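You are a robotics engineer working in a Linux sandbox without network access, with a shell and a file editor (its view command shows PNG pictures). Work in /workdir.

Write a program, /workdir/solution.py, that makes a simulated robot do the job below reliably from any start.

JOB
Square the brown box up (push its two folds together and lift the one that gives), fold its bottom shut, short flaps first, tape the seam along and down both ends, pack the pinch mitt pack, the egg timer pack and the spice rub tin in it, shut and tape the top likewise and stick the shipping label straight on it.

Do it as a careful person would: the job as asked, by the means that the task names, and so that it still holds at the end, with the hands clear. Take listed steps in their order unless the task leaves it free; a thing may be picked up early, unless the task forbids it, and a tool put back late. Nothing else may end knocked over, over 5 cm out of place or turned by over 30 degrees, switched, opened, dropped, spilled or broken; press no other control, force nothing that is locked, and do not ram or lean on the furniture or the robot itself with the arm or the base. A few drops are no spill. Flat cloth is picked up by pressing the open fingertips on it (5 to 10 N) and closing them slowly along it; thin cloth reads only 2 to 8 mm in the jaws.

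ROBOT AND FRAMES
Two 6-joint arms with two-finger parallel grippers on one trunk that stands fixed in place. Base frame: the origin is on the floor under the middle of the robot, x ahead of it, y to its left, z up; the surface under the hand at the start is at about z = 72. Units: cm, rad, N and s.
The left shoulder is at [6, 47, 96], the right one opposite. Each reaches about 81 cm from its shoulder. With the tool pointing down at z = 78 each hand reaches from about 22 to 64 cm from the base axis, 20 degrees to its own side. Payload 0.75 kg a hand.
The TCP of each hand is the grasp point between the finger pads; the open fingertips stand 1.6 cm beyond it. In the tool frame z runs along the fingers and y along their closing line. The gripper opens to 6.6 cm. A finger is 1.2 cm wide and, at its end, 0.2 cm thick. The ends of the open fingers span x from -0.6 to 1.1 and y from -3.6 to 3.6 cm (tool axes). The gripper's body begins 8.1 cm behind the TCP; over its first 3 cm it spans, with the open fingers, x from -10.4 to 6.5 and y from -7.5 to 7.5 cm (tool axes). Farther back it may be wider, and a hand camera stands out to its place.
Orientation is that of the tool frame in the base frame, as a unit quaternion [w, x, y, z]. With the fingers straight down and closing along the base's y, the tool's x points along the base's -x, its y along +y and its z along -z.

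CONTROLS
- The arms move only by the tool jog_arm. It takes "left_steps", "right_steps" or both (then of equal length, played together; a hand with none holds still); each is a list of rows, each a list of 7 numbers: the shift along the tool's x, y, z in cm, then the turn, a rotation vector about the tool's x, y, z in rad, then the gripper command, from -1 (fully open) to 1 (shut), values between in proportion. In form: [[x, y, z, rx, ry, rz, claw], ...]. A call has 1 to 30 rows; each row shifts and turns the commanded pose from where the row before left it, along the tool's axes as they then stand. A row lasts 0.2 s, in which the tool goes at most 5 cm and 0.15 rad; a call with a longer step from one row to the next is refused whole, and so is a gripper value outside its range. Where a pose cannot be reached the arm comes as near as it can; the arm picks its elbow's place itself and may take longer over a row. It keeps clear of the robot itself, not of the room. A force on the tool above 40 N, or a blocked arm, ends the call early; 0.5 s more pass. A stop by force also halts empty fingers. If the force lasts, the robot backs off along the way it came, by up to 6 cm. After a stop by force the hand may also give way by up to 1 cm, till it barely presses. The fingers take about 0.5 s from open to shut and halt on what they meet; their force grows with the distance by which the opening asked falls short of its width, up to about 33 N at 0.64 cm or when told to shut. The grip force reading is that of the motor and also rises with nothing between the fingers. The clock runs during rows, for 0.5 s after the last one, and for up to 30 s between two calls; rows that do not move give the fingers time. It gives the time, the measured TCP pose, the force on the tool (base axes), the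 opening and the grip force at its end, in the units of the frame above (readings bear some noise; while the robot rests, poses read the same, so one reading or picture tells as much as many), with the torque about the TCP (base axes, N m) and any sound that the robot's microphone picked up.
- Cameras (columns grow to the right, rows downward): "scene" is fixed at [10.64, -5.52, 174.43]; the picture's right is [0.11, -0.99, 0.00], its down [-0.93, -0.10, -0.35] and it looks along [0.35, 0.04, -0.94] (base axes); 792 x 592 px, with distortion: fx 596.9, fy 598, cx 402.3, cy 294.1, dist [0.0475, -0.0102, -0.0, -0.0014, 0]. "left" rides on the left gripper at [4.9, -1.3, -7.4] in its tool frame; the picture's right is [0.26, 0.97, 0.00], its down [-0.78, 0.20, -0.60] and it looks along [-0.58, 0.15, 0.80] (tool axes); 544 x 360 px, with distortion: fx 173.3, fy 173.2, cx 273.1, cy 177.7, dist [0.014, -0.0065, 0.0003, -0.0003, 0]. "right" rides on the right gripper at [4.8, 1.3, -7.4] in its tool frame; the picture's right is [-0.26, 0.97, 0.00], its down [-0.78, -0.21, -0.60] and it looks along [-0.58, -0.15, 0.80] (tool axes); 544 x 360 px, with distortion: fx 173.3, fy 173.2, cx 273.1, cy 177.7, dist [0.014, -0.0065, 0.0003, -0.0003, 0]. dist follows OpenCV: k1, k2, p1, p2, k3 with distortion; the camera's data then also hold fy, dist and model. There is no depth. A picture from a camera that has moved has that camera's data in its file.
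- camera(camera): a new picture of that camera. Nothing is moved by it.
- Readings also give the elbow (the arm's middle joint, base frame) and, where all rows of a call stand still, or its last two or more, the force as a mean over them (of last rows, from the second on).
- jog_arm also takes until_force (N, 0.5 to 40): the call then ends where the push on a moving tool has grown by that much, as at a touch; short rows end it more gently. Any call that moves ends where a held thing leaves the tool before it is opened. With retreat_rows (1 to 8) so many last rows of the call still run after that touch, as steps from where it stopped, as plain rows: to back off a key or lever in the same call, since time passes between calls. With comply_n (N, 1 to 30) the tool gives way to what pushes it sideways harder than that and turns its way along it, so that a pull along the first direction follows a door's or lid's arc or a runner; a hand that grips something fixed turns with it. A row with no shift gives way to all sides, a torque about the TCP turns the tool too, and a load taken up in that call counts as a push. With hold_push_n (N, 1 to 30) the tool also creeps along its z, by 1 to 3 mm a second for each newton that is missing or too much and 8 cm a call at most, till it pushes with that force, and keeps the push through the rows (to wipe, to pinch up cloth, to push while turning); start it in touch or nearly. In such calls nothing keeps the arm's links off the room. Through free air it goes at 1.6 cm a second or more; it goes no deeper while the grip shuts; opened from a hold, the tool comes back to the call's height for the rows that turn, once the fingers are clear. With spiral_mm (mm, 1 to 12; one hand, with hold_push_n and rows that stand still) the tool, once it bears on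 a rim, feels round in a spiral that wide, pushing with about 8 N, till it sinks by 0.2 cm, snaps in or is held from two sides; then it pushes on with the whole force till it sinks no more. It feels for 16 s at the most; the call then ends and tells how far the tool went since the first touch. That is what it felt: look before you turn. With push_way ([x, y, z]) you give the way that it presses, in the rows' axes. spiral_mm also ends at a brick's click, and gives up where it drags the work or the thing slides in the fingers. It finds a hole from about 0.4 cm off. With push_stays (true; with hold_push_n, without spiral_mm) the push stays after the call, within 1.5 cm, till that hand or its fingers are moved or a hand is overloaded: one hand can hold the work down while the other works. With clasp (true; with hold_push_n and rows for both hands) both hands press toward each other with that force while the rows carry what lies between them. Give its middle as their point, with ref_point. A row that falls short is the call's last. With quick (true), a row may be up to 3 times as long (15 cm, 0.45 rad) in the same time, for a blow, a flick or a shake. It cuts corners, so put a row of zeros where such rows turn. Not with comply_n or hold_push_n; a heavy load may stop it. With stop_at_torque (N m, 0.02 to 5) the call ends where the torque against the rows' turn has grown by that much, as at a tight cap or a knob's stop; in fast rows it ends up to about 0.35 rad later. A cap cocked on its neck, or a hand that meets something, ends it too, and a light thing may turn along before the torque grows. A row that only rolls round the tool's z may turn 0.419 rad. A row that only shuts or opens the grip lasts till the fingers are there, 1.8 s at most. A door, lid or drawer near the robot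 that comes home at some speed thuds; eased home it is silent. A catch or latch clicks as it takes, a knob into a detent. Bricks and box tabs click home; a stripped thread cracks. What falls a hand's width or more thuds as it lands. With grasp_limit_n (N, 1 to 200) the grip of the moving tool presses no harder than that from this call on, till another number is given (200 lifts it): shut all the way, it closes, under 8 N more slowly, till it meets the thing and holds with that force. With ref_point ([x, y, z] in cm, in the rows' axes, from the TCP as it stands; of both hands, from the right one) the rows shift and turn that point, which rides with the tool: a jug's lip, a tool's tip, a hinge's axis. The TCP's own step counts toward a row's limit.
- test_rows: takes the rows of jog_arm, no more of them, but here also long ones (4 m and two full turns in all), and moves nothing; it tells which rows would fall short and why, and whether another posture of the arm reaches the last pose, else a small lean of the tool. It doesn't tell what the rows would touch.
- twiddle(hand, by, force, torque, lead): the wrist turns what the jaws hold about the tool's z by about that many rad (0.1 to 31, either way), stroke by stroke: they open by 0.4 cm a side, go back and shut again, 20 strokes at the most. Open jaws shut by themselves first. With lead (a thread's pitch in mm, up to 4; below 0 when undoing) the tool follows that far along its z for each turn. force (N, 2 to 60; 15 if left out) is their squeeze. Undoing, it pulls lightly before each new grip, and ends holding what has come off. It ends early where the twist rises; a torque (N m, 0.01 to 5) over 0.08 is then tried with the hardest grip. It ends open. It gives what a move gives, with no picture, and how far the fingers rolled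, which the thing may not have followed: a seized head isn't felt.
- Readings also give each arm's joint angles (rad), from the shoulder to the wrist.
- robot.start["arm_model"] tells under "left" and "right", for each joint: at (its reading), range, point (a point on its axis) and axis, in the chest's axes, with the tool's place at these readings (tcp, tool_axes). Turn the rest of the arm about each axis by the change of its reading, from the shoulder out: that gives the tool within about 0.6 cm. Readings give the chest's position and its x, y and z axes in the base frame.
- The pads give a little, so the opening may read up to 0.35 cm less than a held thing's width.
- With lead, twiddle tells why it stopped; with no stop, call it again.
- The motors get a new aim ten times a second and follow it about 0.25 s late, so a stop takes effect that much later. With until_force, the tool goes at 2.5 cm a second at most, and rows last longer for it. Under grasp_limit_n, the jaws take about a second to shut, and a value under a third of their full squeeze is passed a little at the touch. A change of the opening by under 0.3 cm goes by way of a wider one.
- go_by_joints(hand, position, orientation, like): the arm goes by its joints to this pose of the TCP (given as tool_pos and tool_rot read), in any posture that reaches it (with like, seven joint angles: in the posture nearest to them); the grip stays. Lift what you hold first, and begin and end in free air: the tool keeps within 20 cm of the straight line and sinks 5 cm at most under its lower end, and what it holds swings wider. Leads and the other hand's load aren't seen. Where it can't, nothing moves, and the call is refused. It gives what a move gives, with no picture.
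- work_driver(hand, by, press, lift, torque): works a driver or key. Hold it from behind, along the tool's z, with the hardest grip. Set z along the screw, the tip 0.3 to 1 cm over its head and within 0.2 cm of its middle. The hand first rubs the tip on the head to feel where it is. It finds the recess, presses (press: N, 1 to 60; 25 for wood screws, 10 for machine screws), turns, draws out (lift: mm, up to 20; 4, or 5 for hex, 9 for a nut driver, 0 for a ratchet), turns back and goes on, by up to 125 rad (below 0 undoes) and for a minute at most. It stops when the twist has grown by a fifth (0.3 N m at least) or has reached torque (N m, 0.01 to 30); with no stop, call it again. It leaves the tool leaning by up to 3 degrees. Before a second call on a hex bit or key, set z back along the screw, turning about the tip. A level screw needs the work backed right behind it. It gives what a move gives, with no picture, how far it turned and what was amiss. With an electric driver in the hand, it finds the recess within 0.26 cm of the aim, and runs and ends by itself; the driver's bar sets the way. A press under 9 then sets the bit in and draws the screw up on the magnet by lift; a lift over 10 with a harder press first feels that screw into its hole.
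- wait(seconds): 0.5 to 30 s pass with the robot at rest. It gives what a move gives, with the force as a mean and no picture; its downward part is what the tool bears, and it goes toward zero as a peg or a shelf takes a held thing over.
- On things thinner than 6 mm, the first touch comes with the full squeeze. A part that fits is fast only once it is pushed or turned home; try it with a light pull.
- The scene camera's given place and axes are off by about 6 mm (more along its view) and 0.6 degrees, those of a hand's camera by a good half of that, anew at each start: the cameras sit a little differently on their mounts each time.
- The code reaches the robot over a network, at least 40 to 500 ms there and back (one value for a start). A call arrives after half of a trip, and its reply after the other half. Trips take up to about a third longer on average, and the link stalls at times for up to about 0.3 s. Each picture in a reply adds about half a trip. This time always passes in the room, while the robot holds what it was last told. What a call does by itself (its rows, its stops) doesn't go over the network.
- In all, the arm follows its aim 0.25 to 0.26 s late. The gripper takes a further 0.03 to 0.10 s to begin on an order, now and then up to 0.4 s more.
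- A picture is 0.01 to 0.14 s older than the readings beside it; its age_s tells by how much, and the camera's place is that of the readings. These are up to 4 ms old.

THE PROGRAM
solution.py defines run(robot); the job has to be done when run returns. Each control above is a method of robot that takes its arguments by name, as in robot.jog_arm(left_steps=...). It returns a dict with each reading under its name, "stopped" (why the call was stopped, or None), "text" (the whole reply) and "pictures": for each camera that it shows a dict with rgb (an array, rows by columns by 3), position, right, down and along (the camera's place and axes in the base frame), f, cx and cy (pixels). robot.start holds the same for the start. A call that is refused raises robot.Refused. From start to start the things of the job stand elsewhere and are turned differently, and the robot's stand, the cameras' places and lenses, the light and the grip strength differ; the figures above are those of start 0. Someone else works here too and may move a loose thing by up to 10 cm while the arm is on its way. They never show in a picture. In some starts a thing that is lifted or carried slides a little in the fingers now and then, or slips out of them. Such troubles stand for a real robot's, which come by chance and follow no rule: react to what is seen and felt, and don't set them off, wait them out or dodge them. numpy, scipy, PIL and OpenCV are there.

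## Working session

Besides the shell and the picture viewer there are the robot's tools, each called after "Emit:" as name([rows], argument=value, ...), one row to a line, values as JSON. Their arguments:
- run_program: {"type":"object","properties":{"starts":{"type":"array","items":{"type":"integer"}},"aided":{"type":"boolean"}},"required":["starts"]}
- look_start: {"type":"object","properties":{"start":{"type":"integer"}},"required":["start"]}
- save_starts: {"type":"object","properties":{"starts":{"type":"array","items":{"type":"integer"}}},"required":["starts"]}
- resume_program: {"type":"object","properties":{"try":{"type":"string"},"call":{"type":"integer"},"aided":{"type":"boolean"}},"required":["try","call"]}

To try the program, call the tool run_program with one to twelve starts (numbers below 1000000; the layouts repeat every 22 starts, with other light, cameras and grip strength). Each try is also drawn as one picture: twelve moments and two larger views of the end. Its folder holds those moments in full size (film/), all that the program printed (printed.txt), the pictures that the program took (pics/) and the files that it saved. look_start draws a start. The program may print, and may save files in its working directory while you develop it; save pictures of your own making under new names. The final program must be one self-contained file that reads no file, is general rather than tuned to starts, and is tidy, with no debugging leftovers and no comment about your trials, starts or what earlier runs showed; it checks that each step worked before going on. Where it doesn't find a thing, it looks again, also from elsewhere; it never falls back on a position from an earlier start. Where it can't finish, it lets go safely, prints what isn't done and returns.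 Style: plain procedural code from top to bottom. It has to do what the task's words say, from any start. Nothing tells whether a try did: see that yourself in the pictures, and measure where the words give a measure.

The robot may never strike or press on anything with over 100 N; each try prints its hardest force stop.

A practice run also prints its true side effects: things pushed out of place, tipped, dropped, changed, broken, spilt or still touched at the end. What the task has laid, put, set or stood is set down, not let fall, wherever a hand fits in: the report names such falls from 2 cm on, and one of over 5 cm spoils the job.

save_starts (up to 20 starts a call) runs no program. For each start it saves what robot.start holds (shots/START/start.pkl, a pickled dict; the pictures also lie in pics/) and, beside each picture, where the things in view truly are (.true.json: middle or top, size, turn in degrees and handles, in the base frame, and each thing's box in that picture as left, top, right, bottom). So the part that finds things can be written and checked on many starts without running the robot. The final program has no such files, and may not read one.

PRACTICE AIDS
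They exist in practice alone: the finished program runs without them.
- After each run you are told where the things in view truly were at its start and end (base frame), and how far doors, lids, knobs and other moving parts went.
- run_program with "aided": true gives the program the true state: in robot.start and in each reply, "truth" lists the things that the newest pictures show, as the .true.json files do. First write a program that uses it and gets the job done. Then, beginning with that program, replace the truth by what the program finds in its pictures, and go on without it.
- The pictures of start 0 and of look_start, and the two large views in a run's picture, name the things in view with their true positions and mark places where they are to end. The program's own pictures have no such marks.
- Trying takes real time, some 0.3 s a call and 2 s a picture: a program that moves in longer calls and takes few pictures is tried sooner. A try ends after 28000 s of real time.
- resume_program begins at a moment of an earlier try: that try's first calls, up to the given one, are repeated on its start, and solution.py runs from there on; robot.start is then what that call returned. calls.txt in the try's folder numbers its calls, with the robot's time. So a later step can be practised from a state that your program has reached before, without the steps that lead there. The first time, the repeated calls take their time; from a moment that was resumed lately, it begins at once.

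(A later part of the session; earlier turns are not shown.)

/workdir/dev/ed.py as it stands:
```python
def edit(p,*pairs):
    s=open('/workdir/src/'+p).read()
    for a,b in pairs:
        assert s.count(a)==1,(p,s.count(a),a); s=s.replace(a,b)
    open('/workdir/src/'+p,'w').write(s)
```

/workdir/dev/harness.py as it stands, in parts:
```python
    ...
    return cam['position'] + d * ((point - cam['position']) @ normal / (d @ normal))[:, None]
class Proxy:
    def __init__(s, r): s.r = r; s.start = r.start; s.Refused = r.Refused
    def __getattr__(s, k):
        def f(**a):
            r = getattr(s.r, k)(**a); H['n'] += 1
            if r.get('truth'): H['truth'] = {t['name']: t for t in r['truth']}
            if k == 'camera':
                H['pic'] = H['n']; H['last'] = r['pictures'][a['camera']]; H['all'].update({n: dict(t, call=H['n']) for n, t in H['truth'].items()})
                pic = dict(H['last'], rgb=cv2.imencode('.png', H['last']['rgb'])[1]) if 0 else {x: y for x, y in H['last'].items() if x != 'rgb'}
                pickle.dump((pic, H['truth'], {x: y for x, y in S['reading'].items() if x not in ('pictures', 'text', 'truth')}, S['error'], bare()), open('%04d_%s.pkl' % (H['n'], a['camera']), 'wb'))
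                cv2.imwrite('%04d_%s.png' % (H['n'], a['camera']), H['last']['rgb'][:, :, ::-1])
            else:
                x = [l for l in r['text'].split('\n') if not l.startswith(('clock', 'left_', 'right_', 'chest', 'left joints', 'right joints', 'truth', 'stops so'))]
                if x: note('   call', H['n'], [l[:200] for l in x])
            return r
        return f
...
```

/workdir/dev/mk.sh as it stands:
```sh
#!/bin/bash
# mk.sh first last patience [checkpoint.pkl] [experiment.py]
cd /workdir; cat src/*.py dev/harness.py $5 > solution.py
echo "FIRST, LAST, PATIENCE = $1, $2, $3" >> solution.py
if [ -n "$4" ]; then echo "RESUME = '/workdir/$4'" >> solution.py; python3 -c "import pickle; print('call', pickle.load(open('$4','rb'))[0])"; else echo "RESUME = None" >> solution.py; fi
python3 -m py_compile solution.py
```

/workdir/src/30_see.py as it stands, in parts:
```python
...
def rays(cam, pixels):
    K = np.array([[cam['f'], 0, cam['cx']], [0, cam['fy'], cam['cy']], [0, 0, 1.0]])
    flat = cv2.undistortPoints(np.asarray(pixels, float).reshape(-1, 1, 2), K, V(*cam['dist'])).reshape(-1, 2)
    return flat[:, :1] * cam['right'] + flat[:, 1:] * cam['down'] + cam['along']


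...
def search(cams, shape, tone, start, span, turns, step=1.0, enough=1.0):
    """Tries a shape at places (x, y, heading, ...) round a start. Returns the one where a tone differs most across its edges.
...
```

```bash
cd /workdir && python3 - <<'EOF'
import sys,re; sys.path.insert(0,'dev')
from ed import edit
s=open('src/30_see.py').read()
m=re.search(r'def rays.*?\n\n\n',s,re.S)
edit('30_see.py',(m[0],''))
h=open('dev/harness.py').read()
h=h.replace('class Proxy:',m[0].strip()+'\nclass Proxy:')
open('dev/harness.py','w').write(h)
EOF
python3 dev/build.py /tmp/final.py; dev/mk.sh 0 17 5
```

```text
long lines 1 lines 2430
```

Emit:
run_program(starts=[93,108,103,105,90,100,101,106,109,102,91,92], aided=true)

```text
start 93: the program ran to its end; ended at 1550 s after 713 calls; force stops 1, the hardest at 40 N; side effects: none; picture: runs/092_start93/film.png
truly, at the start (base frame, cm): brown box middle [39.8, -8.2, 72.2], turned -87.0 degrees; pinch mitt pack middle [47.1, 19.1, 74.4], turned 32.0 degrees; brown box inside top [35.3, -8.4, 80.3], turned -87.0 degrees; egg timer pack middle [41.8, 26.4, 74.2], turned 36.0 degrees; spice rub tin middle [36.4, 33.8, 74.4], turned 36.0 degrees; shipping label middle [63.7, 25.6, 79.5], turned -73.0 degrees; brown box left bottom flap middle [30.8, -4.6, 72.8], turned to 0.0 degrees (shut 90.0, open 0.0); brown box left wall middle [39.5, -4.1, 72.8], turned to 2.0 degrees (shut 90.0, open 0.0); prize tray middle [41.8, 26.4, 72.4], turned 36.0 degrees; brown box front bottom flap middle [30.6, -8.7, 72.2], turned to 0.0 degrees (shut 90.0, open 0.0); brown box left top flap middle [48.3, -3.7, 72.8], turned to 0.0 degrees (shut 90.0, open 0.0); brown box front top flap middle [48.9, -7.6, 72.2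], turned to 0.0 degrees (shut 90.0, open 0.0); brown box back wall middle [40.7, -24.1, 73.1], turned to 178.0 degrees (shut 90.0, open 0.0); brown box back bottom flap middle [31.5, -24.6, 73.1], turned to 0.0 degrees (shut 90.0, open 0.0); label feeder middle [66.2, 26.4, 75.7], turned -73.0 degrees; brown box back top flap middle [49.8, -23.6, 73.1], turned to 0.0 degrees (shut 90.0, open 0.0)
truly, at the end (base frame, cm): brown box middle [41.3, -22.3, 77.2], turned -178.0 degrees; shipping label middle [41.1, -17.3, 82.5], turned -87.0 degrees; brown box front top flap middle [41.1, -18.3, 82.3], turned to 90.3 degrees (shut 90.0, open 0.0); brown box right top flap middle [32.8, -14.5, 81.9], turned to 90.0 degrees (shut 90.0, open 0.0); red tape gun middle [40.7, -44.2, 74.9], turned 4.0 degrees; brown box right wall middle [28.7, -14.7, 77.2], turned to 89.8 degrees (shut 90.0, open 0.0); brown box back top flap middle [40.7, -10.0, 82.3], turned to 90.1 degrees (shut 90.0, open 0.0); prize tray middle [41.8, 26.4, 72.4], turned 36.0 degrees; brown box left top flap middle [49.0, -13.8, 81.9], turned to 90.0 degrees (shut 90.0, open 0.0); brown box back wall middle [40.5, -6.0, 77.2], turned to 90.2 degrees (shut 90.0, open 0.0); brown box left wall middle [53.1, -13.6, 77.2], turned to 89.8 degrees (shut 90.0, open 0.0)
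truly, parts that move: brown box left bottom flap turns from 90 (shut) to 0 (open) degrees: 0 at the start, 0 to 136.3 on the way, 89.7 at the end; brown box left wall turns from 90 (shut) to 0 (open) degrees: 2 at the start, 2 to 135 on the way, 89.8 at the end; brown box front bottom flap turns from 90 (shut) to 0 (open) degrees: 0 at the start, 0 to 90.3 on the way, 90 at the end; brown box left top flap turns from 90 (shut) to 0 (open) degrees: 0 at the start, 0 to 136.4 on the way, 90 at the end; brown box front top flap turns from 90 (shut) to 0 (open) degrees: 0 at the start, -1.2 to 90.3 on the way, 90.3 at the end; brown box back wall turns from 90 (shut) to 0 (open) degrees: 178 at the start, 45 to 178 on the way, 90.2 at the end; brown box back bottom flap turns from 90 (shut) to 0 (open) degrees: 0 at the start, -7.8 to 90.3 on the way, 90 at the end; brown box back top flap turns from 90 (shut) to 0 (open) degrees: 0 at the start, -0.7 to 90.3 on the way, 90.1 at the end
Trouble: a move was stopped: stopped in row 7 (left hand): the held thing left the tool; the commanded pose is now the measured one
The box is packed, taped and labelled.

start 108: the program ran to its end; ended at 1958 s after 769 calls; force stops 1, the hardest at 40 N; side effects: none; picture: runs/092_start108/film.png
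truly, at the start (base frame, cm): brown box middle [28.3, -30.8, 72.2], turned -68.0 degrees; pinch mitt pack middle [36.7, 0.6, 74.4], turned 11.0 degrees; brown box inside top [24.1, -32.5, 80.3], turned -68.0 degrees; egg timer pack middle [34.5, 9.3, 74.2], turned 14.0 degrees; spice rub tin middle [32.2, 18.2, 74.4], turned 14.0 degrees; shipping label middle [53.8, 2.1, 79.5], turned -79.0 degrees; prize tray middle [34.5, 9.3, 72.4], turned 14.0 degrees; label feeder middle [56.3, 2.6, 75.7], turned -79.0 degrees; brown box back wall middle [34.2, -45.7, 73.1], turned to 178.0 degrees (shut 90.0, open 0.0); brown box left wall middle [26.8, -27.1, 72.8], turned to 2.0 degrees (shut 90.0, open 0.0); brown box front top flap middle [36.8, -27.5, 72.2], turned to 0.0 degrees (shut 90.0, open 0.0); brown box back top flap middle [42.7, -42.3, 73.1], turned to 0.0 degrees (shut 90.0, open 0.0); brown box left top flap middle [34.9, -23.9, 72.8], turned to 0.0 degrees (shut 90.0, open 0.0); brown box front bottom flap middle [19.8, -34.2, 72.2], turned to 0.0 degrees (shut 90.0, open 0.0); brown box back bottom flap middle [25.7, -49.1, 73.1], turned to 0.0 degrees (shut 90.0, open 0.0); brown box left bottom flap middle [18.7, -30.3, 72.8], turned to 0.0 degrees (shut 90.0, open 0.0)
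truly, at the end (base frame, cm): brown box middle [41.0, -25.5, 77.2], turned -176.0 degrees; shipping label middle [40.1, -12.8, 82.5], turned -86.0 degrees; brown box front top flap middle [40.7, -21.5, 82.3], turned to 90.1 degrees (shut 90.0, open 0.0); brown box right top flap middle [32.3, -18.0, 81.9], turned to 90.0 degrees (shut 90.0, open 0.0); brown box right wall middle [28.2, -18.2, 77.2], turned to 89.9 degrees (shut 90.0, open 0.0); brown box back top flap middle [40.1, -13.3, 82.3], turned to 90.3 degrees (shut 90.0, open 0.0); brown box left top flap middle [48.5, -16.8, 81.9], turned to 90.0 degrees (shut 90.0, open 0.0); brown box back wall middle [39.8, -9.2, 77.2], turned to 90.1 degrees (shut 90.0, open 0.0); brown box left wall middle [52.5, -16.5, 77.2], turned to 89.9 degrees (shut 90.0, open 0.0); prize tray middle [34.5, 9.3, 72.4], turned 14.0 degrees; red tape gun middle [33.8, -64.3, 74.9], turned 16.0 degrees
truly, parts that move: brown box back wall turns from 90 (shut) to 0 (open) degrees: 178 at the start, 45 to 178 on the way, 90.1 at the end; brown box left wall turns from 90 (shut) to 0 (open) degrees: 2 at the start, 2 to 135 on the way, 89.9 at the end; brown box front top flap turns from 90 (shut) to 0 (open) degrees: 0 at the start, -2.2 to 90.3 on the way, 90.1 at the end; brown box back top flap turns from 90 (shut) to 0 (open) degrees: 0 at the start, -1.6 to 90.3 on the way, 90.3 at the end; brown box left top flap turns from 90 (shut) to 0 (open) degrees: 0 at the start, -0.1 to 136.4 on the way, 90 at the end; brown box front bottom flap turns from 90 (shut) to 0 (open) degrees: 0 at the start, 0 to 90.3 on the way, 90 at the end; brown box back bottom flap turns from 90 (shut) to 0 (open) degrees: 0 at the start, -15.2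 to 90.3 on the way, 90 at the end; brown box left bottom flap turns from 90 (shut) to 0 (open) degrees: 0 at the start, 0 to 136.2 on the way, 89.8 at the end
Trouble: the right hand cannot get at the egg timer pack
Trouble: the tape gun is not properly in the right hand
The box is packed, taped and labelled.

start 103: the program ran to its end; ended at 2222 s after 896 calls; force stops 0; side effects: none; picture: runs/092_start103/film.png
truly, at the start (base frame, cm): brown box middle [41.3, -18.5, 72.2], turned -90.0 degrees; pinch mitt pack middle [50.5, 24.0, 74.4], turned 109.0 degrees; brown box inside top [36.8, -18.5, 80.3], turned -90.0 degrees; egg timer pack middle [42.2, 20.5, 74.2], turned 113.0 degrees; spice rub tin middle [33.7, 16.9, 74.4], turned 113.0 degrees; shipping label middle [64.7, 11.0, 79.5], turned -90.0 degrees; brown box left wall middle [41.3, -14.5, 72.8], turned to 2.0 degrees (shut 90.0, open 0.0); brown box left bottom flap middle [32.6, -14.5, 72.8], turned to 0.0 degrees (shut 90.0, open 0.0); brown box front bottom flap middle [32.2, -18.5, 72.2], turned to 0.0 degrees (shut 90.0, open 0.0); brown box left top flap middle [50.0, -14.5, 72.8], turned to 0.0 degrees (shut 90.0, open 0.0); brown box front top flap middle [50.4, -18.5, 72.2], turned to 0.0 degrees (shut 90.0, open 0.0); brown box back wall middle [41.3, -34.5, 73.1], turned to 178.0 degrees (shut 90.0, open 0.0); brown box back bottom flap middle [32.2, -34.5, 73.1], turned to 0.0 degrees (shut 90.0, open 0.0); brown box back top flap middle [50.4, -34.5, 73.1], turned to 0.0 degrees (shut 90.0, open 0.0); box leaflet middle [75.3, -21.0, 85.3], turned -90.0 degrees; red tape gun middle [43.3, -55.0, 74.9], turned 0.0 degrees
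truly, at the end (base frame, cm): brown box middle [44.2, -22.5, 77.2], turned -179.0 degrees; shipping label middle [64.7, 11.0, 79.5], turned -90.0 degrees; brown box right top flap middle [35.9, -14.5, 81.9], turned to 90.0 degrees (shut 90.0, open 0.0); brown box front top flap middle [44.2, -18.4, 82.3], turned to 90.2 degrees (shut 90.0, open 0.0); brown box right wall middle [31.9, -14.5, 77.2], turned to 89.9 degrees (shut 90.0, open 0.0); prize tray middle [42.2, 20.5, 72.4], turned 113.0 degrees; brown box back top flap middle [44.0, -10.2, 82.3], turned to 90.3 degrees (shut 90.0, open 0.0); brown box left top flap middle [52.2, -14.1, 81.9], turned to 90.0 degrees (shut 90.0, open 0.0); red tape gun middle [43.7, -55.4, 74.9], turned 3.0 degrees; brown box back wall middle [43.9, -6.1, 77.2], turned to 90.1 degrees (shut 90.0, open 0.0); brown box left wall middle [56.2, -14.0, 77.2], turned to 89.9 degrees (shut 90.0, open 0.0)
truly, parts that move: brown box left wall turns from 90 (shut) to 0 (open) degrees: 2 at the start, 2 to 135 on the way, 89.9 at the end; brown box left bottom flap turns from 90 (shut) to 0 (open) degrees: 0 at the start, 0 to 136.2 on the way, 89.7 at the end; brown box front bottom flap turns from 90 (shut) to 0 (open) degrees: 0 at the start, -0.2 to 90.3 on the way, 90 at the end; brown box left top flap turns from 90 (shut) to 0 (open) degrees: 0 at the start, 0 to 135.9 on the way, 90 at the end; brown box front top flap turns from 90 (shut) to 0 (open) degrees: 0 at the start, -0.9 to 90.3 on the way, 90.2 at the end; brown box back wall turns from 90 (shut) to 0 (open) degrees: 178 at the start, 45 to 178 on the way, 90.1 at the end; brown box back bottom flap turns from 90 (shut) to 0 (open) degrees: 0 at the start, -5.6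 to 90.3 on the way, 90 at the end; brown box back top flap turns from 90 (shut) to 0 (open) degrees: 0 at the start, -1.5 to 90.3 on the way, 90.3 at the end
Trouble: the egg timer pack has been moved
Trouble: the box slides away from the tape gun
Trouble: the box slides away from the tape gun
Trouble: the box slides away from the tape gun

start 105: the program ran to its end; ended at 1821 s after 733 calls; force stops 0; side effects: none; picture: runs/092_start105/film.png
truly, at the start (base frame, cm): brown box middle [38.9, -15.8, 72.2], turned -63.0 degrees; pinch mitt pack middle [35.0, 11.3, 74.4], turned -95.0 degrees; brown box inside top [34.9, -17.8, 80.3], turned -63.0 degrees; egg timer pack middle [44.0, 11.1, 74.2], turned -91.0 degrees; spice rub tin middle [53.2, 10.9, 74.4], turned -91.0 degrees; shipping label middle [66.2, 19.0, 79.5], turned -119.0 degrees; prize tray middle [44.0, 11.1, 72.4], turned -91.0 degrees; brown box left bottom flap middle [29.3, -16.2, 72.8], turned to 0.0 degrees (shut 90.0, open 0.0); brown box left wall middle [37.1, -12.3, 72.8], turned to 2.0 degrees (shut 90.0, open 0.0); brown box front bottom flap middle [30.8, -19.9, 72.2], turned to 0.0 degrees (shut 90.0, open 0.0); brown box left top flap middle [45.0, -8.4, 72.8], turned to 0.0 degrees (shut 90.0, open 0.0); brown box front top flap middle [47.1, -11.8, 72.2], turned to 0.0 degrees (shut 90.0, open 0.0); brown box back bottom flap middle [37.9, -34.2, 73.1], turned to 0.0 degrees (shut 90.0, open 0.0); brown box back wall middle [46.1, -30.2, 73.1], turned to 178.0 degrees (shut 90.0, open 0.0); brown box back top flap middle [54.3, -26.1, 73.1], turned to 0.0 degrees (shut 90.0, open 0.0); brown box right bottom flap middle [40.1, -37.6, 72.5],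 turned to -0.0 degrees (shut 90.0, open 0.0)
truly, at the end (base frame, cm): brown box middle [42.0, -21.9, 77.2], turned -177.0 degrees; shipping label middle [66.2, 19.0, 79.5], turned -119.0 degrees; brown box front top flap middle [41.8, -17.9, 82.3], turned to 90.2 degrees (shut 90.0, open 0.0); brown box right top flap middle [33.5, -14.1, 81.9], turned to 90.0 degrees (shut 90.0, open 0.0); brown box right wall middle [29.4, -14.3, 77.2], turned to 89.8 degrees (shut 90.0, open 0.0); brown box back top flap middle [41.4, -9.6, 82.3], turned to 90.3 degrees (shut 90.0, open 0.0); red tape gun middle [42.8, -52.1, 74.9], turned 2.0 degrees; brown box front bottom flap middle [41.8, -17.9, 72.2], turned to 90.0 degrees (shut 90.0, open 0.0); brown box back wall middle [41.2, -5.6, 77.2], turned to 90.2 degrees (shut 90.0, open 0.0); brown box left wall middle [53.8, -13.2, 77.2], turned to 89.8 degrees (shut 90.0, open 0.0); prize tray middle [44.0, 11.1, 72.4], turned -91.0 degrees
truly, parts that move: brown box left bottom flap turns from 90 (shut) to 0 (open) degrees: 0 at the start, 0 to 136.4 on the way, 89.7 at the end; brown box left wall turns from 90 (shut) to 0 (open) degrees: 2 at the start, 2 to 135 on the way, 89.8 at the end; brown box front bottom flap turns from 90 (shut) to 0 (open) degrees: 0 at the start, -0.2 to 90.4 on the way, 90 at the end; brown box left top flap turns from 90 (shut) to 0 (open) degrees: 0 at the start, 0 to 136.7 on the way, 90 at the end; brown box front top flap turns from 90 (shut) to 0 (open) degrees: 0 at the start, -0.4 to 90.3 on the way, 90.2 at the end; brown box back bottom flap turns from 90 (shut) to 0 (open) degrees: 0 at the start, -7.8 to 90.3 on the way, 90 at the end; brown box back wall turns from 90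 (shut) to 0 (open) degrees: 178 at the start, 45 to 178 on the way, 90.2 at the end; brown box back top flap turns from 90 (shut) to 0 (open) degrees: 0 at the start, -1.5 to 90.3 on the way, 90.3 at the end
Trouble: the label has been moved
Trouble: the label has been moved
Trouble: the label has been moved
Trouble: the label has been moved
Not done: peel the label off; stick the label on

start 90: the program ran to its end; ended at 1790 s after 721 calls; force stops 0; side effects: none; picture: runs/092_start90/film.png
truly, at the start (base frame, cm): brown box middle [42.2, -13.0, 72.2], turned -94.0 degrees; pinch mitt pack middle [35.6, 18.2, 74.4], turned -26.0 degrees; brown box inside top [37.7, -12.7, 80.3], turned -94.0 degrees; egg timer pack middle [39.0, 26.6, 74.2], turned -22.0 degrees; spice rub tin middle [42.5, 35.1, 74.4], turned -22.0 degrees; shipping label middle [63.3, 14.7, 79.5], turned -59.0 degrees; prize tray middle [39.0, 26.6, 72.4], turned -22.0 degrees; brown box left bottom flap middle [33.7, -8.4, 72.8], turned to 0.0 degrees (shut 90.0, open 0.0); brown box front bottom flap middle [33.1, -12.3, 72.2], turned to 0.0 degrees (shut 90.0, open 0.0); brown box left wall middle [42.4, -9.0, 72.8], turned to 2.0 degrees (shut 90.0, open 0.0); brown box back bottom flap middle [32.0, -28.3, 73.1], turned to 0.0 degrees (shut 90.0, open 0.0); brown box left top flap middle [51.2, -9.5, 72.8], turned to 0.0 degrees (shut 90.0, open 0.0); brown box back wall middle [41.1, -28.9, 73.1], turned to 178.0 degrees (shut 90.0, open 0.0); brown box front top flap middle [51.3, -13.6, 72.2], turned to 0.0 degrees (shut 90.0, open 0.0); label feeder middle [65.6, 16.1, 75.7], turned -59.0 degrees; brown box right bottom flap middle [32.1, -32.3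, 72.5], turned to -0.0 degrees (shut 90.0, open 0.0)
truly, at the end (base frame, cm): brown box middle [42.1, -22.1, 77.2], turned -179.0 degrees; shipping label middle [41.9, -10.0, 82.5], turned -88.0 degrees; brown box front top flap middle [42.1, -18.1, 82.3], turned to 90.1 degrees (shut 90.0, open 0.0); brown box right top flap middle [33.9, -14.0, 81.9], turned to 90.0 degrees (shut 90.0, open 0.0); brown box right wall middle [29.8, -14.1, 77.2], turned to 89.9 degrees (shut 90.0, open 0.0); prize tray middle [39.0, 26.5, 72.4], turned -22.0 degrees; brown box back top flap middle [42.0, -9.8, 82.3], turned to 90.3 degrees (shut 90.0, open 0.0); brown box left top flap middle [50.1, -13.8, 81.9], turned to 90.0 degrees (shut 90.0, open 0.0); red tape gun middle [40.6, -54.8, 74.9], turned 15.0 degrees; brown box back wall middle [41.9, -5.8, 77.2], turned to 90.1 degrees (shut 90.0, open 0.0)
truly, parts that move: brown box left bottom flap turns from 90 (shut) to 0 (open) degrees: 0 at the start, 0 to 136.9 on the way, 89.7 at the end; brown box front bottom flap turns from 90 (shut) to 0 (open) degrees: 0 at the start, 0 to 90.3 on the way, 90 at the end; brown box left wall turns from 90 (shut) to 0 (open) degrees: 2 at the start, 2 to 135 on the way, 89.9 at the end; brown box back bottom flap turns from 90 (shut) to 0 (open) degrees: 0 at the start, -8.5 to 90.3 on the way, 90 at the end; brown box left top flap turns from 90 (shut) to 0 (open) degrees: 0 at the start, 0 to 136.3 on the way, 90 at the end; brown box back wall turns from 90 (shut) to 0 (open) degrees: 178 at the start, 45 to 178 on the way, 90.1 at the end; brown box front top flap turns from 90 (shut) to 0 (open) degrees: 0 at the start, -1 to 90.3 on the way, 90.1 at the end; brown box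 right bottom flap turns from 90 (shut) to 0 (open) degrees: -0 at the start, -0 to 135.8 on the way, 89.7 at the end
Trouble: no tape came off the roll on the far end
The box is packed, taped and labelled.

start 100: the program ran to its end; ended at 1578 s after 723 calls; force stops 0; side effects: none; picture: runs/092_start100/film.png
truly, at the start (base frame, cm): brown box middle [47.3, -7.3, 72.2], turned -91.0 degrees; pinch mitt pack middle [34.5, 31.2, 74.4], turned -147.0 degrees; brown box inside top [42.9, -7.2, 80.3], turned -91.0 degrees; egg timer pack middle [39.9, 24.0, 74.2], turned -144.0 degrees; spice rub tin middle [45.3, 16.5, 74.4], turned -144.0 degrees; shipping label middle [63.6, 13.2, 79.5], turned -77.0 degrees; prize tray middle [39.9, 24.0, 72.4], turned -144.0 degrees; brown box left bottom flap middle [38.6, -3.1, 72.8], turned to 0.0 degrees (shut 90.0, open 0.0); brown box front bottom flap middle [38.2, -7.1, 72.2], turned to 0.0 degrees (shut 90.0, open 0.0); brown box back bottom flap middle [38.0, -23.1, 73.1], turned to 0.0 degrees (shut 90.0, open 0.0); brown box left wall middle [47.4, -3.2, 72.8], turned to 2.0 degrees (shut 90.0, open 0.0); label feeder middle [66.1, 13.8, 75.7], turned -77.0 degrees; brown box right bottom flap middle [38.3, -27.1, 72.5], turned to -0.0 degrees (shut 90.0, open 0.0); brown box back wall middle [47.1, -23.2, 73.1], turned to 178.0 degrees (shut 90.0, open 0.0); brown box right wall middle [47.1, -27.3, 72.5], turned to 2.0 degrees (shut 90.0, open 0.0); brown box left top flap middle [56.1, -3.4, 72.8], turned to 0.0 degrees (shut 90.0, open 0.0)
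truly, at the end (base frame, cm): brown box middle [42.3, -22.3, 77.2], turned -179.0 degrees; shipping label middle [41.6, -10.0, 82.5], turned -90.0 degrees; brown box front top flap middle [42.2, -18.2, 82.3], turned to 90.0 degrees (shut 90.0, open 0.0); brown box right top flap middle [33.9, -14.3, 81.9], turned to 90.0 degrees (shut 90.0, open 0.0); brown box right wall middle [29.8, -14.4, 77.2], turned to 89.7 degrees (shut 90.0, open 0.0); brown box back top flap middle [41.9, -10.0, 82.3], turned to 90.3 degrees (shut 90.0, open 0.0); prize tray middle [40.0, 24.1, 72.4], turned -143.0 degrees; red tape gun middle [42.8, -45.7, 74.9], turned -9.0 degrees; brown box front bottom flap middle [42.2, -18.2, 72.2], turned to 90.0 degrees (shut 90.0, open 0.0); brown box back wall middle [41.8, -5.9, 77.2], turned to 90.3 degrees (shut 90.0, open 0.0); brown box left wall middle [54.2, -13.8, 77.2], turned to 89.7 degrees (shut 90.0, open 0.0)
truly, parts that move: brown box left bottom flap turns from 90 (shut) to 0 (open) degrees: 0 at the start, 0 to 137 on the way, 89.7 at the end; brown box front bottom flap turns from 90 (shut) to 0 (open) degrees: 0 at the start, 0 to 90.3 on the way, 90 at the end; brown box back bottom flap turns from 90 (shut) to 0 (open) degrees: 0 at the start, -8.6 to 90.3 on the way, 90 at the end; brown box left wall turns from 90 (shut) to 0 (open) degrees: 2 at the start, 2 to 135 on the way, 89.7 at the end; brown box right bottom flap turns from 90 (shut) to 0 (open) degrees: -0 at the start, -0 to 135.7 on the way, 89.7 at the end; brown box back wall turns from 90 (shut) to 0 (open) degrees: 178 at the start, 45 to 178 on the way, 90.3 at the end; brown box right wall turns from 90 (shut) to 0 (open) degrees: 2 at the start,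 2 to 135 on the way, 89.7 at the end; brown box left top flap turns from 90 (shut) to 0 (open) degrees: 0 at the start, 0 to 136.3 on the way, 90 at the end
Trouble: a move was stopped: stopped in row 7 (right hand): the held thing left the tool; the commanded pose is now the measured one
The box is packed, taped and labelled.

start 101: the program ran to its end; ended at 1555 s after 702 calls; force stops 0; side effects: none; picture: runs/092_start101/film.png
truly, at the start (base frame, cm): brown box middle [44.0, -11.8, 72.2], turned -112.0 degrees; pinch mitt pack middle [33.4, 18.0, 74.4], turned -101.0 degrees; brown box inside top [39.9, -10.1, 80.3], turned -112.0 degrees; egg timer pack middle [42.3, 16.8, 74.2], turned -98.0 degrees; spice rub tin middle [51.5, 15.5, 74.4], turned -98.0 degrees; shipping label middle [65.9, 12.0, 79.5], turned -74.0 degrees; brown box front bottom flap middle [35.6, -8.3, 72.2], turned to -0.0 degrees (shut 90.0, open 0.0); brown box left bottom flap middle [37.4, -4.8, 72.8], turned to 0.1 degrees (shut 90.0, open 0.0); brown box back bottom flap middle [29.5, -23.1, 73.1], turned to 0.1 degrees (shut 90.0, open 0.0); brown box left wall middle [45.5, -8.1, 72.8], turned to 2.0 degrees (shut 90.0, open 0.0); brown box back wall middle [37.9, -26.6, 73.1], turned to 178.0 degrees (shut 90.0, open 0.0); prize tray middle [42.3, 16.8, 72.4], turned -98.0 degrees; brown box left top flap middle [53.6, -11.4, 72.8], turned to 0.1 degrees (shut 90.0, open 0.0); brown box front top flap middle [52.5, -15.3, 72.2], turned to -0.0 degrees (shut 90.0, open 0.0); brown box back top flap middle [46.4, -30.1, 73.1], turned to 0.1 degrees (shut 90.0, open 0.0); label feeder middle [68.3, 12.8, 75.7], turned -74.0 degrees
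truly, at the end (base frame, cm): brown box middle [41.2, -22.3, 77.2], turned -178.0 degrees; shipping label middle [40.9, -17.7, 82.5], turned -88.0 degrees; brown box front top flap middle [41.0, -18.2, 82.3], turned to 90.3 degrees (shut 90.0, open 0.0); brown box right top flap middle [32.8, -14.4, 81.9], turned to 90.0 degrees (shut 90.0, open 0.0); brown box right wall middle [28.7, -14.5, 77.2], turned to 89.8 degrees (shut 90.0, open 0.0); brown box back top flap middle [40.7, -10.0, 82.3], turned to 90.1 degrees (shut 90.0, open 0.0); brown box left top flap middle [49.0, -13.9, 81.9], turned to 90.0 degrees (shut 90.0, open 0.0); prize tray middle [42.3, 16.8, 72.4], turned -98.0 degrees; red tape gun middle [43.6, -56.8, 74.9], turned 15.0 degrees; brown box back wall middle [40.6, -5.9, 77.2], turned to 90.2 degrees (shut 90.0, open 0.0); brown box left wall middle [53.1, -13.7, 77.2], turned to 89.8 degrees (shut 90.0, open 0.0)
truly, parts that move: brown box front bottom flap turns from 90 (shut) to 0 (open) degrees: -0 at the start, -0 to 90.3 on the way, 90 at the end; brown box left bottom flap turns from 90 (shut) to 0 (open) degrees: 0.1 at the start, 0.1 to 136.4 on the way, 89.7 at the end; brown box back bottom flap turns from 90 (shut) to 0 (open) degrees: 0.1 at the start, -3.6 to 90.3 on the way, 90 at the end; brown box left wall turns from 90 (shut) to 0 (open) degrees: 2 at the start, 2 to 135 on the way, 89.8 at the end; brown box back wall turns from 90 (shut) to 0 (open) degrees: 178 at the start, 45 to 178 on the way, 90.2 at the end; brown box left top flap turns from 90 (shut) to 0 (open) degrees: 0.1 at the start, 0 to 136.5 on the way, 90 at the end; brown box front top flap turns from 90 (shut) to 0 (open) degrees: -0 at the start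, -0.3 to 90.3 on the way, 90.3 at the end; brown box back top flap turns from 90 (shut) to 0 (open) degrees: 0.1 at the start, -1.3 to 90.3 on the way, 90.1 at the end
Trouble: the label has been moved
The box is packed, taped and labelled.

start 106: the program ran to its end; ended at 269 s after 120 calls; force stops 0; side effects: none; picture: runs/092_start106/film.png
truly, at the start (base frame, cm): pinch mitt pack middle [47.0, 29.0, 74.4], turned 170.0 degrees; brown box inside top [39.6, -8.5, 80.3], turned -90.0 degrees; egg timer pack middle [46.0, 20.1, 74.2], turned 174.0 degrees; spice rub tin middle [45.0, 10.9, 74.4], turned 174.0 degrees; shipping label middle [62.2, 25.9, 79.5], turned -85.0 degrees; brown box left bottom flap middle [35.3, -4.5, 72.8], turned to 0.0 degrees (shut 90.0, open 0.0); brown box front bottom flap middle [34.9, -8.5, 72.2], turned to 0.0 degrees (shut 90.0, open 0.0); brown box left wall middle [44.1, -4.6, 72.8], turned to 2.0 degrees (shut 90.0, open 0.0); brown box back bottom flap middle [34.8, -24.5, 73.1], turned to 0.0 degrees (shut 90.0, open 0.0); brown box back wall middle [43.9, -24.6, 73.1], turned to 178.0 degrees (shut 90.0, open 0.0); brown box left top flap middle [52.8, -4.6, 72.8], turned to 0.0 degrees (shut 90.0, open 0.0); brown box front top flap middle [53.2, -8.6, 72.2], turned to 0.0 degrees (shut 90.0, open 0.0); prize tray middle [46.0, 20.1, 72.4], turned 174.0 degrees; brown box back top flap middle [53.0, -24.6, 73.1], turned to 0.0 degrees (shut 90.0, open 0.0); red tape gun middle [42.7, -44.6, 74.9], turned 2.0 degrees; label feeder middle [64.8, 26.1, 75.7], turned -85.0 degrees
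truly, at the end (base frame, cm): pinch mitt pack middle [47.0, 29.0, 74.4], turned 170.0 degrees; brown box inside top [39.6, -8.5, 80.3], turned -90.0 degrees; egg timer pack middle [46.0, 20.1, 74.2], turned 174.0 degrees; spice rub tin middle [45.0, 10.9, 74.4], turned 174.0 degrees; shipping label middle [62.2, 25.9, 79.5], turned -85.0 degrees; brown box back bottom flap middle [34.8, -24.5, 73.1], turned to 0.0 degrees (shut 90.0, open 0.0); red tape gun middle [42.7, -44.6, 74.9], turned 2.0 degrees; brown box back wall middle [43.9, -24.6, 73.1], turned to 178.0 degrees (shut 90.0, open 0.0); prize tray middle [46.0, 20.1, 72.4], turned 174.0 degrees; brown box back top flap middle [53.0, -24.6, 73.1], turned to 0.0 degrees (shut 90.0, open 0.0); brown box front bottom flap middle [34.9, -8.5, 72.2], turned to 0.0 degrees (shut 90.0, open 0.0); brown box left bottom flap middle [35.3, -4.5, 72.8], turned to 0.0 degrees (shut 90.0, open 0.0)
truly, parts that move: brown box left bottom flap turns from 90 (shut) to 0 (open) degrees: 0 at the start, 0 to 0 on the way, 0 at the end; brown box front bottom flap turns from 90 (shut) to 0 (open) degrees: 0 at the start, 0 to 0 on the way, 0 at the end; brown box left wall turns from 90 (shut) to 0 (open) degrees: 2 at the start, 2 to 2 on the way, 2 at the end; brown box back bottom flap turns from 90 (shut) to 0 (open) degrees: 0 at the start, 0 to 0 on the way, 0 at the end; brown box back wall turns from 90 (shut) to 0 (open) degrees: 178 at the start, 178 to 178 on the way, 178 at the end; brown box left top flap turns from 90 (shut) to 0 (open) degrees: 0 at the start, 0 to 0 on the way, 0 at the end; brown box front top flap turns from 90 (shut) to 0 (open) degrees: 0 at the start, 0 to 0 on the way, 0 at the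 end; brown box back top flap turns from 90 (shut) to 0 (open) degrees: 0 at the start, 0 to 0 on the way, 0 at the end
Trouble: the right hand has no way to do the next step
Trouble: the right hand has no way to do the next step
Trouble: the right hand has no way to do the next step
Trouble: the right hand has no way to do the next step
Not done: square the box up; stand the box upside down; fold the short bottom flaps; fold the long bottom flaps; tape the bottom; turn the box on its end; stand the box upright; make room for packing; pack the spice rub tin; pack the egg timer pack; pack the pinch mitt pack; fold the short top flaps; fold the long top flaps; tape the top; peel the label off; stick the label on

start 109: the program ran to its end; ended at 1505 s after 681 calls; force stops 0; side effects: none; picture: runs/092_start109/film.png
truly, at the start (base frame, cm): brown box middle [44.6, -20.9, 72.2], turned -115.0 degrees; pinch mitt pack middle [42.4, 22.3, 74.4], turned 152.0 degrees; brown box inside top [40.6, -19.0, 80.3], turned -115.0 degrees; egg timer pack middle [38.8, 14.1, 74.2], turned 156.0 degrees; spice rub tin middle [35.0, 5.7, 74.4], turned 156.0 degrees; shipping label middle [64.4, 10.2, 79.5], turned -74.0 degrees; prize tray middle [38.8, 14.1, 72.4], turned 156.0 degrees; brown box back wall middle [37.9, -35.4, 73.1], turned to 178.0 degrees (shut 90.0, open 0.0); brown box front bottom flap middle [36.3, -17.0, 72.2], turned to 0.0 degrees (shut 90.0, open 0.0); brown box left wall middle [46.3, -17.2, 72.8], turned to 2.0 degrees (shut 90.0, open 0.0); brown box back bottom flap middle [29.6, -31.5, 73.1], turned to 0.0 degrees (shut 90.0, open 0.0); brown box left bottom flap middle [38.4, -13.6, 72.8], turned to 0.0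 degrees (shut 90.0, open 0.0); brown box front top flap middle [52.9, -24.7, 72.2], turned to 0.0 degrees (shut 90.0, open 0.0); brown box back top flap middle [46.2, -39.2, 73.1], turned to 0.0 degrees (shut 90.0, open 0.0); brown box left top flap middle [54.2, -20.9, 72.8], turned to 0.0 degrees (shut 90.0, open 0.0); label feeder middle [66.9, 10.9, 75.7], turned -74.0 degrees
truly, at the end (base frame, cm): brown box middle [41.4, -22.3, 77.2], turned -176.0 degrees; shipping label middle [40.4, -10.2, 82.5], turned -85.0 degrees; brown box front top flap middle [41.1, -18.2, 82.3], turned to 90.1 degrees (shut 90.0, open 0.0); brown box right top flap middle [32.8, -14.7, 81.9], turned to 90.0 degrees (shut 90.0, open 0.0); brown box right wall middle [28.7, -14.9, 77.2], turned to 89.9 degrees (shut 90.0, open 0.0); brown box back top flap middle [40.6, -10.0, 82.3], turned to 90.3 degrees (shut 90.0, open 0.0); brown box left top flap middle [48.9, -13.5, 81.9], turned to 90.0 degrees (shut 90.0, open 0.0); prize tray middle [38.8, 14.1, 72.4], turned 156.0 degrees; brown box back wall middle [40.3, -5.9, 77.2], turned to 90.1 degrees (shut 90.0, open 0.0); red tape gun middle [40.2, -58.9, 74.9], turned -7.0 degrees; brown box left wall middle [53.0, -13.2, 77.2], turned to 89.9 degrees (shut 90.0, open 0.0)
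truly, parts that move: brown box back wall turns from 90 (shut) to 0 (open) degrees: 178 at the start, 45 to 178 on the way, 90.1 at the end; brown box front bottom flap turns from 90 (shut) to 0 (open) degrees: 0 at the start, -0.3 to 90.3 on the way, 90 at the end; brown box left wall turns from 90 (shut) to 0 (open) degrees: 2 at the start, 2 to 135 on the way, 89.9 at the end; brown box back bottom flap turns from 90 (shut) to 0 (open) degrees: 0 at the start, -7.8 to 90.3 on the way, 90 at the end; brown box left bottom flap turns from 90 (shut) to 0 (open) degrees: 0 at the start, 0 to 136 on the way, 89.7 at the end; brown box front top flap turns from 90 (shut) to 0 (open) degrees: 0 at the start, -2.1 to 90.3 on the way, 90.1 at the end; brown box back top flap turns from 90 (shut) to 0 (open) degrees: 0 at the start, -0.2 to 90.3 on the way, 90.3 at the end; brown box left top flap turns from 90 (shut) to 0 (open) degrees: 0 at the start, 0 to 136.1 on the way, 90 at the end
The box is packed, taped and labelled.

start 102: the program ran to its end; ended at 1869 s after 792 calls; force stops 0; side effects: none; picture: runs/092_start102/film.png
truly, at the start (base frame, cm): brown box middle [36.0, -18.6, 72.2], turned -66.0 degrees; pinch mitt pack middle [44.8, 18.9, 74.4], turned 129.0 degrees; brown box inside top [31.9, -20.4, 80.3], turned -66.0 degrees; egg timer pack middle [38.2, 12.7, 74.2], turned 133.0 degrees; spice rub tin middle [31.5, 6.5, 74.4], turned 133.0 degrees; shipping label middle [64.8, 7.6, 79.5], turned -111.0 degrees; brown box left wall middle [34.3, -14.9, 72.8], turned to 2.0 degrees (shut 90.0, open 0.0); brown box left top flap middle [42.3, -11.4, 72.8], turned to 0.0 degrees (shut 90.0, open 0.0); brown box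 front top flap middle [44.3, -14.9, 72.2], turned to 0.0 degrees (shut 90.0, open 0.0); brown box left bottom flap middle [26.4, -18.5, 72.8], turned to 0.0 degrees (shut 90.0, open 0.0); brown box front bottom flap middle [27.6, -22.3, 72.2], turned to 0.0 degrees (shut 90.0, open 0.0); prize tray middle [38.2, 12.7, 72.4], turned 133.0 degrees; brown box back wall middle [42.5, -33.2, 73.1], turned to 178.0 degrees (shut 90.0, open 0.0); brown box back top flap middle [50.8, -29.5, 73.1], turned to 0.0 degrees (shut 90.0, open 0.0); brown box back bottom flap middle [34.2, -36.9, 73.1], turned to 0.0 degrees (shut 90.0, open 0.0); brown box right wall middle [44.1, -36.9, 72.5], turned to 2.0 degrees (shut 90.0, open 0.0)
truly, at the end (base frame, cm): brown box middle [41.4, -23.0, 77.2], turned -179.0 degrees; shipping label middle [41.3, -18.2, 82.5], turned -88.0 degrees; brown box front top flap middle [41.3, -18.9, 82.3], turned to 90.3 degrees (shut 90.0, open 0.0); brown box right top flap middle [33.0, -15.0, 81.9], turned to 90.0 degrees (shut 90.0, open 0.0); brown box right wall middle [29.0, -15.1, 77.2], turned to 89.8 degrees (shut 90.0, open 0.0); brown box back top flap middle [41.0, -10.7, 82.3], turned to 90.1 degrees (shut 90.0, open 0.0); brown box left top flap middle [49.3, -14.6, 81.9], turned to 90.0 degrees (shut 90.0, open 0.0); brown box front bottom flap middle [41.3, -18.9, 72.2], turned to 90.0 degrees (shut 90.0, open 0.0); prize tray middle [38.2, 12.7, 72.4], turned 133.0 degrees; brown box left wall middle [53.3, -14.5, 77.2], turned to 89.8 degrees (shut 90.0, open 0.0); red tape gun middle [37.0, -62.2, 74.9], turned 10.0 degrees
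truly, parts that move: brown box left wall turns from 90 (shut) to 0 (open) degrees: 2 at the start, 2 to 135 on the way, 89.8 at the end; brown box left top flap turns from 90 (shut) to 0 (open) degrees: 0 at the start, 0 to 136.5 on the way, 90 at the end; brown box front top flap turns from 90 (shut) to 0 (open) degrees: 0 at the start, -2.5 to 90.3 on the way, 90.3 at the end; brown box left bottom flap turns from 90 (shut) to 0 (open) degrees: 0 at the start, 0 to 136.5 on the way, 89.7 at the end; brown box front bottom flap turns from 90 (shut) to 0 (open) degrees: 0 at the start, 0 to 90.3 on the way, 90 at the end; brown box back wall turns from 90 (shut) to 0 (open) degrees: 178 at the start, 45 to 178 on the way, 90.3 at the end; brown box back top flap turns from 90 (shut) to 0 (open) degrees: 0 at the start, -1.7 to 90.3 on the way, 90.1 at the end; brown box back bottom flap turns from 90 (shut) to 0 (open) degrees: 0 at the start, -8 to 90.3 on the way, 90 at the end
Trouble: the tape has not stuck all the way
The box is packed, taped and labelled.

start 91: the program ran to its end; ended at 1650 s after 684 calls; force stops 0; side effects: none; picture: runs/092_start91/film.png
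truly, at the start (base frame, cm): brown box middle [39.9, -10.9, 72.2], turned -73.0 degrees; pinch mitt pack middle [47.4, 15.0, 74.4], turned 37.0 degrees; brown box inside top [35.6, -12.2, 80.3], turned -73.0 degrees; egg timer pack middle [41.5, 21.8, 74.2], turned 41.0 degrees; spice rub tin middle [35.5, 28.8, 74.4], turned 41.0 degrees; shipping label middle [66.6, 18.3, 79.5], turned -83.0 degrees; brown box left bottom flap middle [30.3, -9.6, 72.8], turned to 0.0 degrees (shut 90.0, open 0.0); brown box front bottom flap middle [31.1, -13.6, 72.2], turned to 0.0 degrees (shut 90.0, open 0.0); brown box left wall middle [38.7, -7.0, 72.8], turned to 2.0 degrees (shut 90.0, open 0.0); prize tray middle [41.5, 21.8, 72.4], turned 41.0 degrees; brown box back bottom flap middle [35.9, -28.8, 73.1], turned to 0.0 degrees (shut 90.0, open 0.0); brown box left top flap middle [47.0, -4.4, 72.8], turned to 0.0 degrees (shut 90.0, open 0.0); brown box front top flap middle [48.6, -8.1, 72.2], turned to 0.0 degrees (shut 90.0, open 0.0); brown box back wall middle [44.6, -26.1, 73.1], turned to 178.0 degrees (shut 90.0, open 0.0); brown box right bottom flap middle [37.5, -32.6, 72.5], turned to -0.0 degrees (shut 90.0, open 0.0); brown box back top flap middle [53.4, -23.4, 73.1], turned to 0.0 degrees (shut 90.0, open 0.0)
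truly, at the end (base frame, cm): brown box middle [40.7, -22.6, 77.2], turned -178.0 degrees; shipping label middle [40.1, -17.6, 82.5], turned -88.0 degrees; brown box front top flap middle [40.5, -18.5, 82.3], turned to 90.2 degrees (shut 90.0, open 0.0); brown box right top flap middle [32.3, -14.6, 81.9], turned to 90.0 degrees (shut 90.0, open 0.0); brown box right wall middle [28.2, -14.8, 77.2], turned to 89.8 degrees (shut 90.0, open 0.0); brown box back top flap middle [40.2, -10.3, 82.3], turned to 90.1 degrees (shut 90.0, open 0.0); prize tray middle [41.5, 21.8, 72.4], turned 41.0 degrees; red tape gun middle [41.8, -49.2, 74.9], turned -8.0 degrees; brown box front bottom flap middle [40.5, -18.5, 72.2], turned to 90.0 degrees (shut 90.0, open 0.0); brown box back wall middle [40.1, -6.2, 77.2], turned to 90.2 degrees (shut 90.0, open 0.0); brown box left wall middle [52.5, -14.0, 77.2], turned to 89.8 degrees (shut 90.0, open 0.0)
truly, parts that move: brown box left bottom flap turns from 90 (shut) to 0 (open) degrees: 0 at the start, 0 to 136.4 on the way, 89.7 at the end; brown box front bottom flap turns from 90 (shut) to 0 (open) degrees: 0 at the start, 0 to 90.3 on the way, 90 at the end; brown box left wall turns from 90 (shut) to 0 (open) degrees: 2 at the start, 2 to 135 on the way, 89.8 at the end; brown box back bottom flap turns from 90 (shut) to 0 (open) degrees: 0 at the start, -4 to 90.3 on the way, 90 at the end; brown box left top flap turns from 90 (shut) to 0 (open) degrees: 0 at the start, 0 to 136.6 on the way, 90 at the end; brown box front top flap turns from 90 (shut) to 0 (open) degrees: 0 at the start, -2.4 to 90.3 on the way, 90.2 at the end; brown box back wall turns from 90 (shut) to 0 (open) degrees: 178 at the start, 45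 to 178 on the way, 90.2 at the end; brown box right bottom flap turns from 90 (shut) to 0 (open) degrees: -0 at the start, -0 to 135.9 on the way, 89.7 at the end
The box is packed, taped and labelled.

start 92: the program ran to its end; ended at 1661 s after 720 calls; force stops 0; side effects: none; picture: runs/092_start92/film.png
truly, at the start (base frame, cm): brown box middle [37.0, -8.9, 72.2], turned -95.0 degrees; pinch mitt pack middle [42.4, 15.2, 74.4], turned 18.0 degrees; brown box inside top [32.6, -8.5, 80.3], turned -95.0 degrees; egg timer pack middle [39.2, 23.6, 74.2], turned 21.0 degrees; spice rub tin middle [35.8, 32.2, 74.4], turned 21.0 degrees; shipping label middle [65.6, 20.1, 79.5], turned -74.0 degrees; prize tray middle [39.2, 23.6, 72.4], turned 21.0 degrees; brown box left bottom flap middle [28.7, -4.1, 72.8], turned to 0.0 degrees (shut 90.0, open 0.0); brown box front bottom flap middle [27.9, -8.1, 72.2], turned to 0.0 degrees (shut 90.0, open 0.0); label feeder middle [68.1, 20.8, 75.7], turned -74.0 degrees; brown box left wall middle [37.4, -4.9, 72.8], turned to 2.0 degrees (shut 90.0, open 0.0); brown box left top flap middle [46.1, -5.7, 72.8], turned to 0.0 degrees (shut 90.0, open 0.0); brown box back bottom flap middle [26.4, -24.0, 73.1], turned to 0.0 degrees (shut 90.0, open 0.0); brown box front top flap middle [46.1, -9.8, 72.2], turned to 0.0 degrees (shut 90.0, open 0.0); brown box back wall middle [35.5, -24.9, 73.1], turned to 178.0 degrees (shut 90.0, open 0.0); brown box back top flap middle [44.6, -25.7, 73.1], turned to 0.0 degrees (shut 90.0, open 0.0)
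truly, at the end (base frame, cm): brown box middle [40.7, -22.4, 77.2], turned -179.0 degrees; shipping label middle [40.2, -10.4, 82.5], turned -88.0 degrees; brown box front top flap middle [40.6, -18.3, 82.3], turned to 90.1 degrees (shut 90.0, open 0.0); brown box right top flap middle [32.4, -14.3, 81.9], turned to 90.0 degrees (shut 90.0, open 0.0); brown box right wall middle [28.4, -14.4, 77.2], turned to 89.9 degrees (shut 90.0, open 0.0); brown box back top flap middle [40.5, -10.1, 82.3], turned to 90.3 degrees (shut 90.0, open 0.0); prize tray middle [39.2, 23.6, 72.4], turned 21.0 degrees; red tape gun middle [44.6, -44.5, 74.9], turned 4.0 degrees; brown box left top flap middle [48.7, -14.0, 81.9], turned to 90.0 degrees (shut 90.0, open 0.0); brown box back wall middle [40.4, -6.0, 77.2], turned to 90.1 degrees (shut 90.0, open 0.0); brown box left wall middle [52.7, -13.9, 77.2], turned to 89.9 degrees (shut 90.0, open 0.0)
truly, parts that move: brown box left bottom flap turns from 90 (shut) to 0 (open) degrees: 0 at the start, 0 to 135.9 on the way, 89.7 at the end; brown box front bottom flap turns from 90 (shut) to 0 (open) degrees: 0 at the start, 0 to 90.3 on the way, 90 at the end; brown box left wall turns from 90 (shut) to 0 (open) degrees: 2 at the start, 2 to 135 on the way, 89.9 at the end; brown box left top flap turns from 90 (shut) to 0 (open) degrees: 0 at the start, 0 to 136.7 on the way, 90 at the end; brown box back bottom flap turns from 90 (shut) to 0 (open) degrees: 0 at the start, -8.2 to 90.3 on the way, 90 at the end; brown box front top flap turns from 90 (shut) to 0 (open) degrees: 0 at the start, -1.9 to 90.3 on the way, 90.1 at the end; brown box back wall turns from 90 (shut) to 0 (open) degrees: 178 at the start, 45 to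 178 on the way, 90.1 at the end; brown box back top flap turns from 90 (shut) to 0 (open) degrees: 0 at the start, -0.6 to 90.3 on the way, 90.3 at the end
Trouble: the egg timer pack has been moved
The box is packed, taped and labelled.
```

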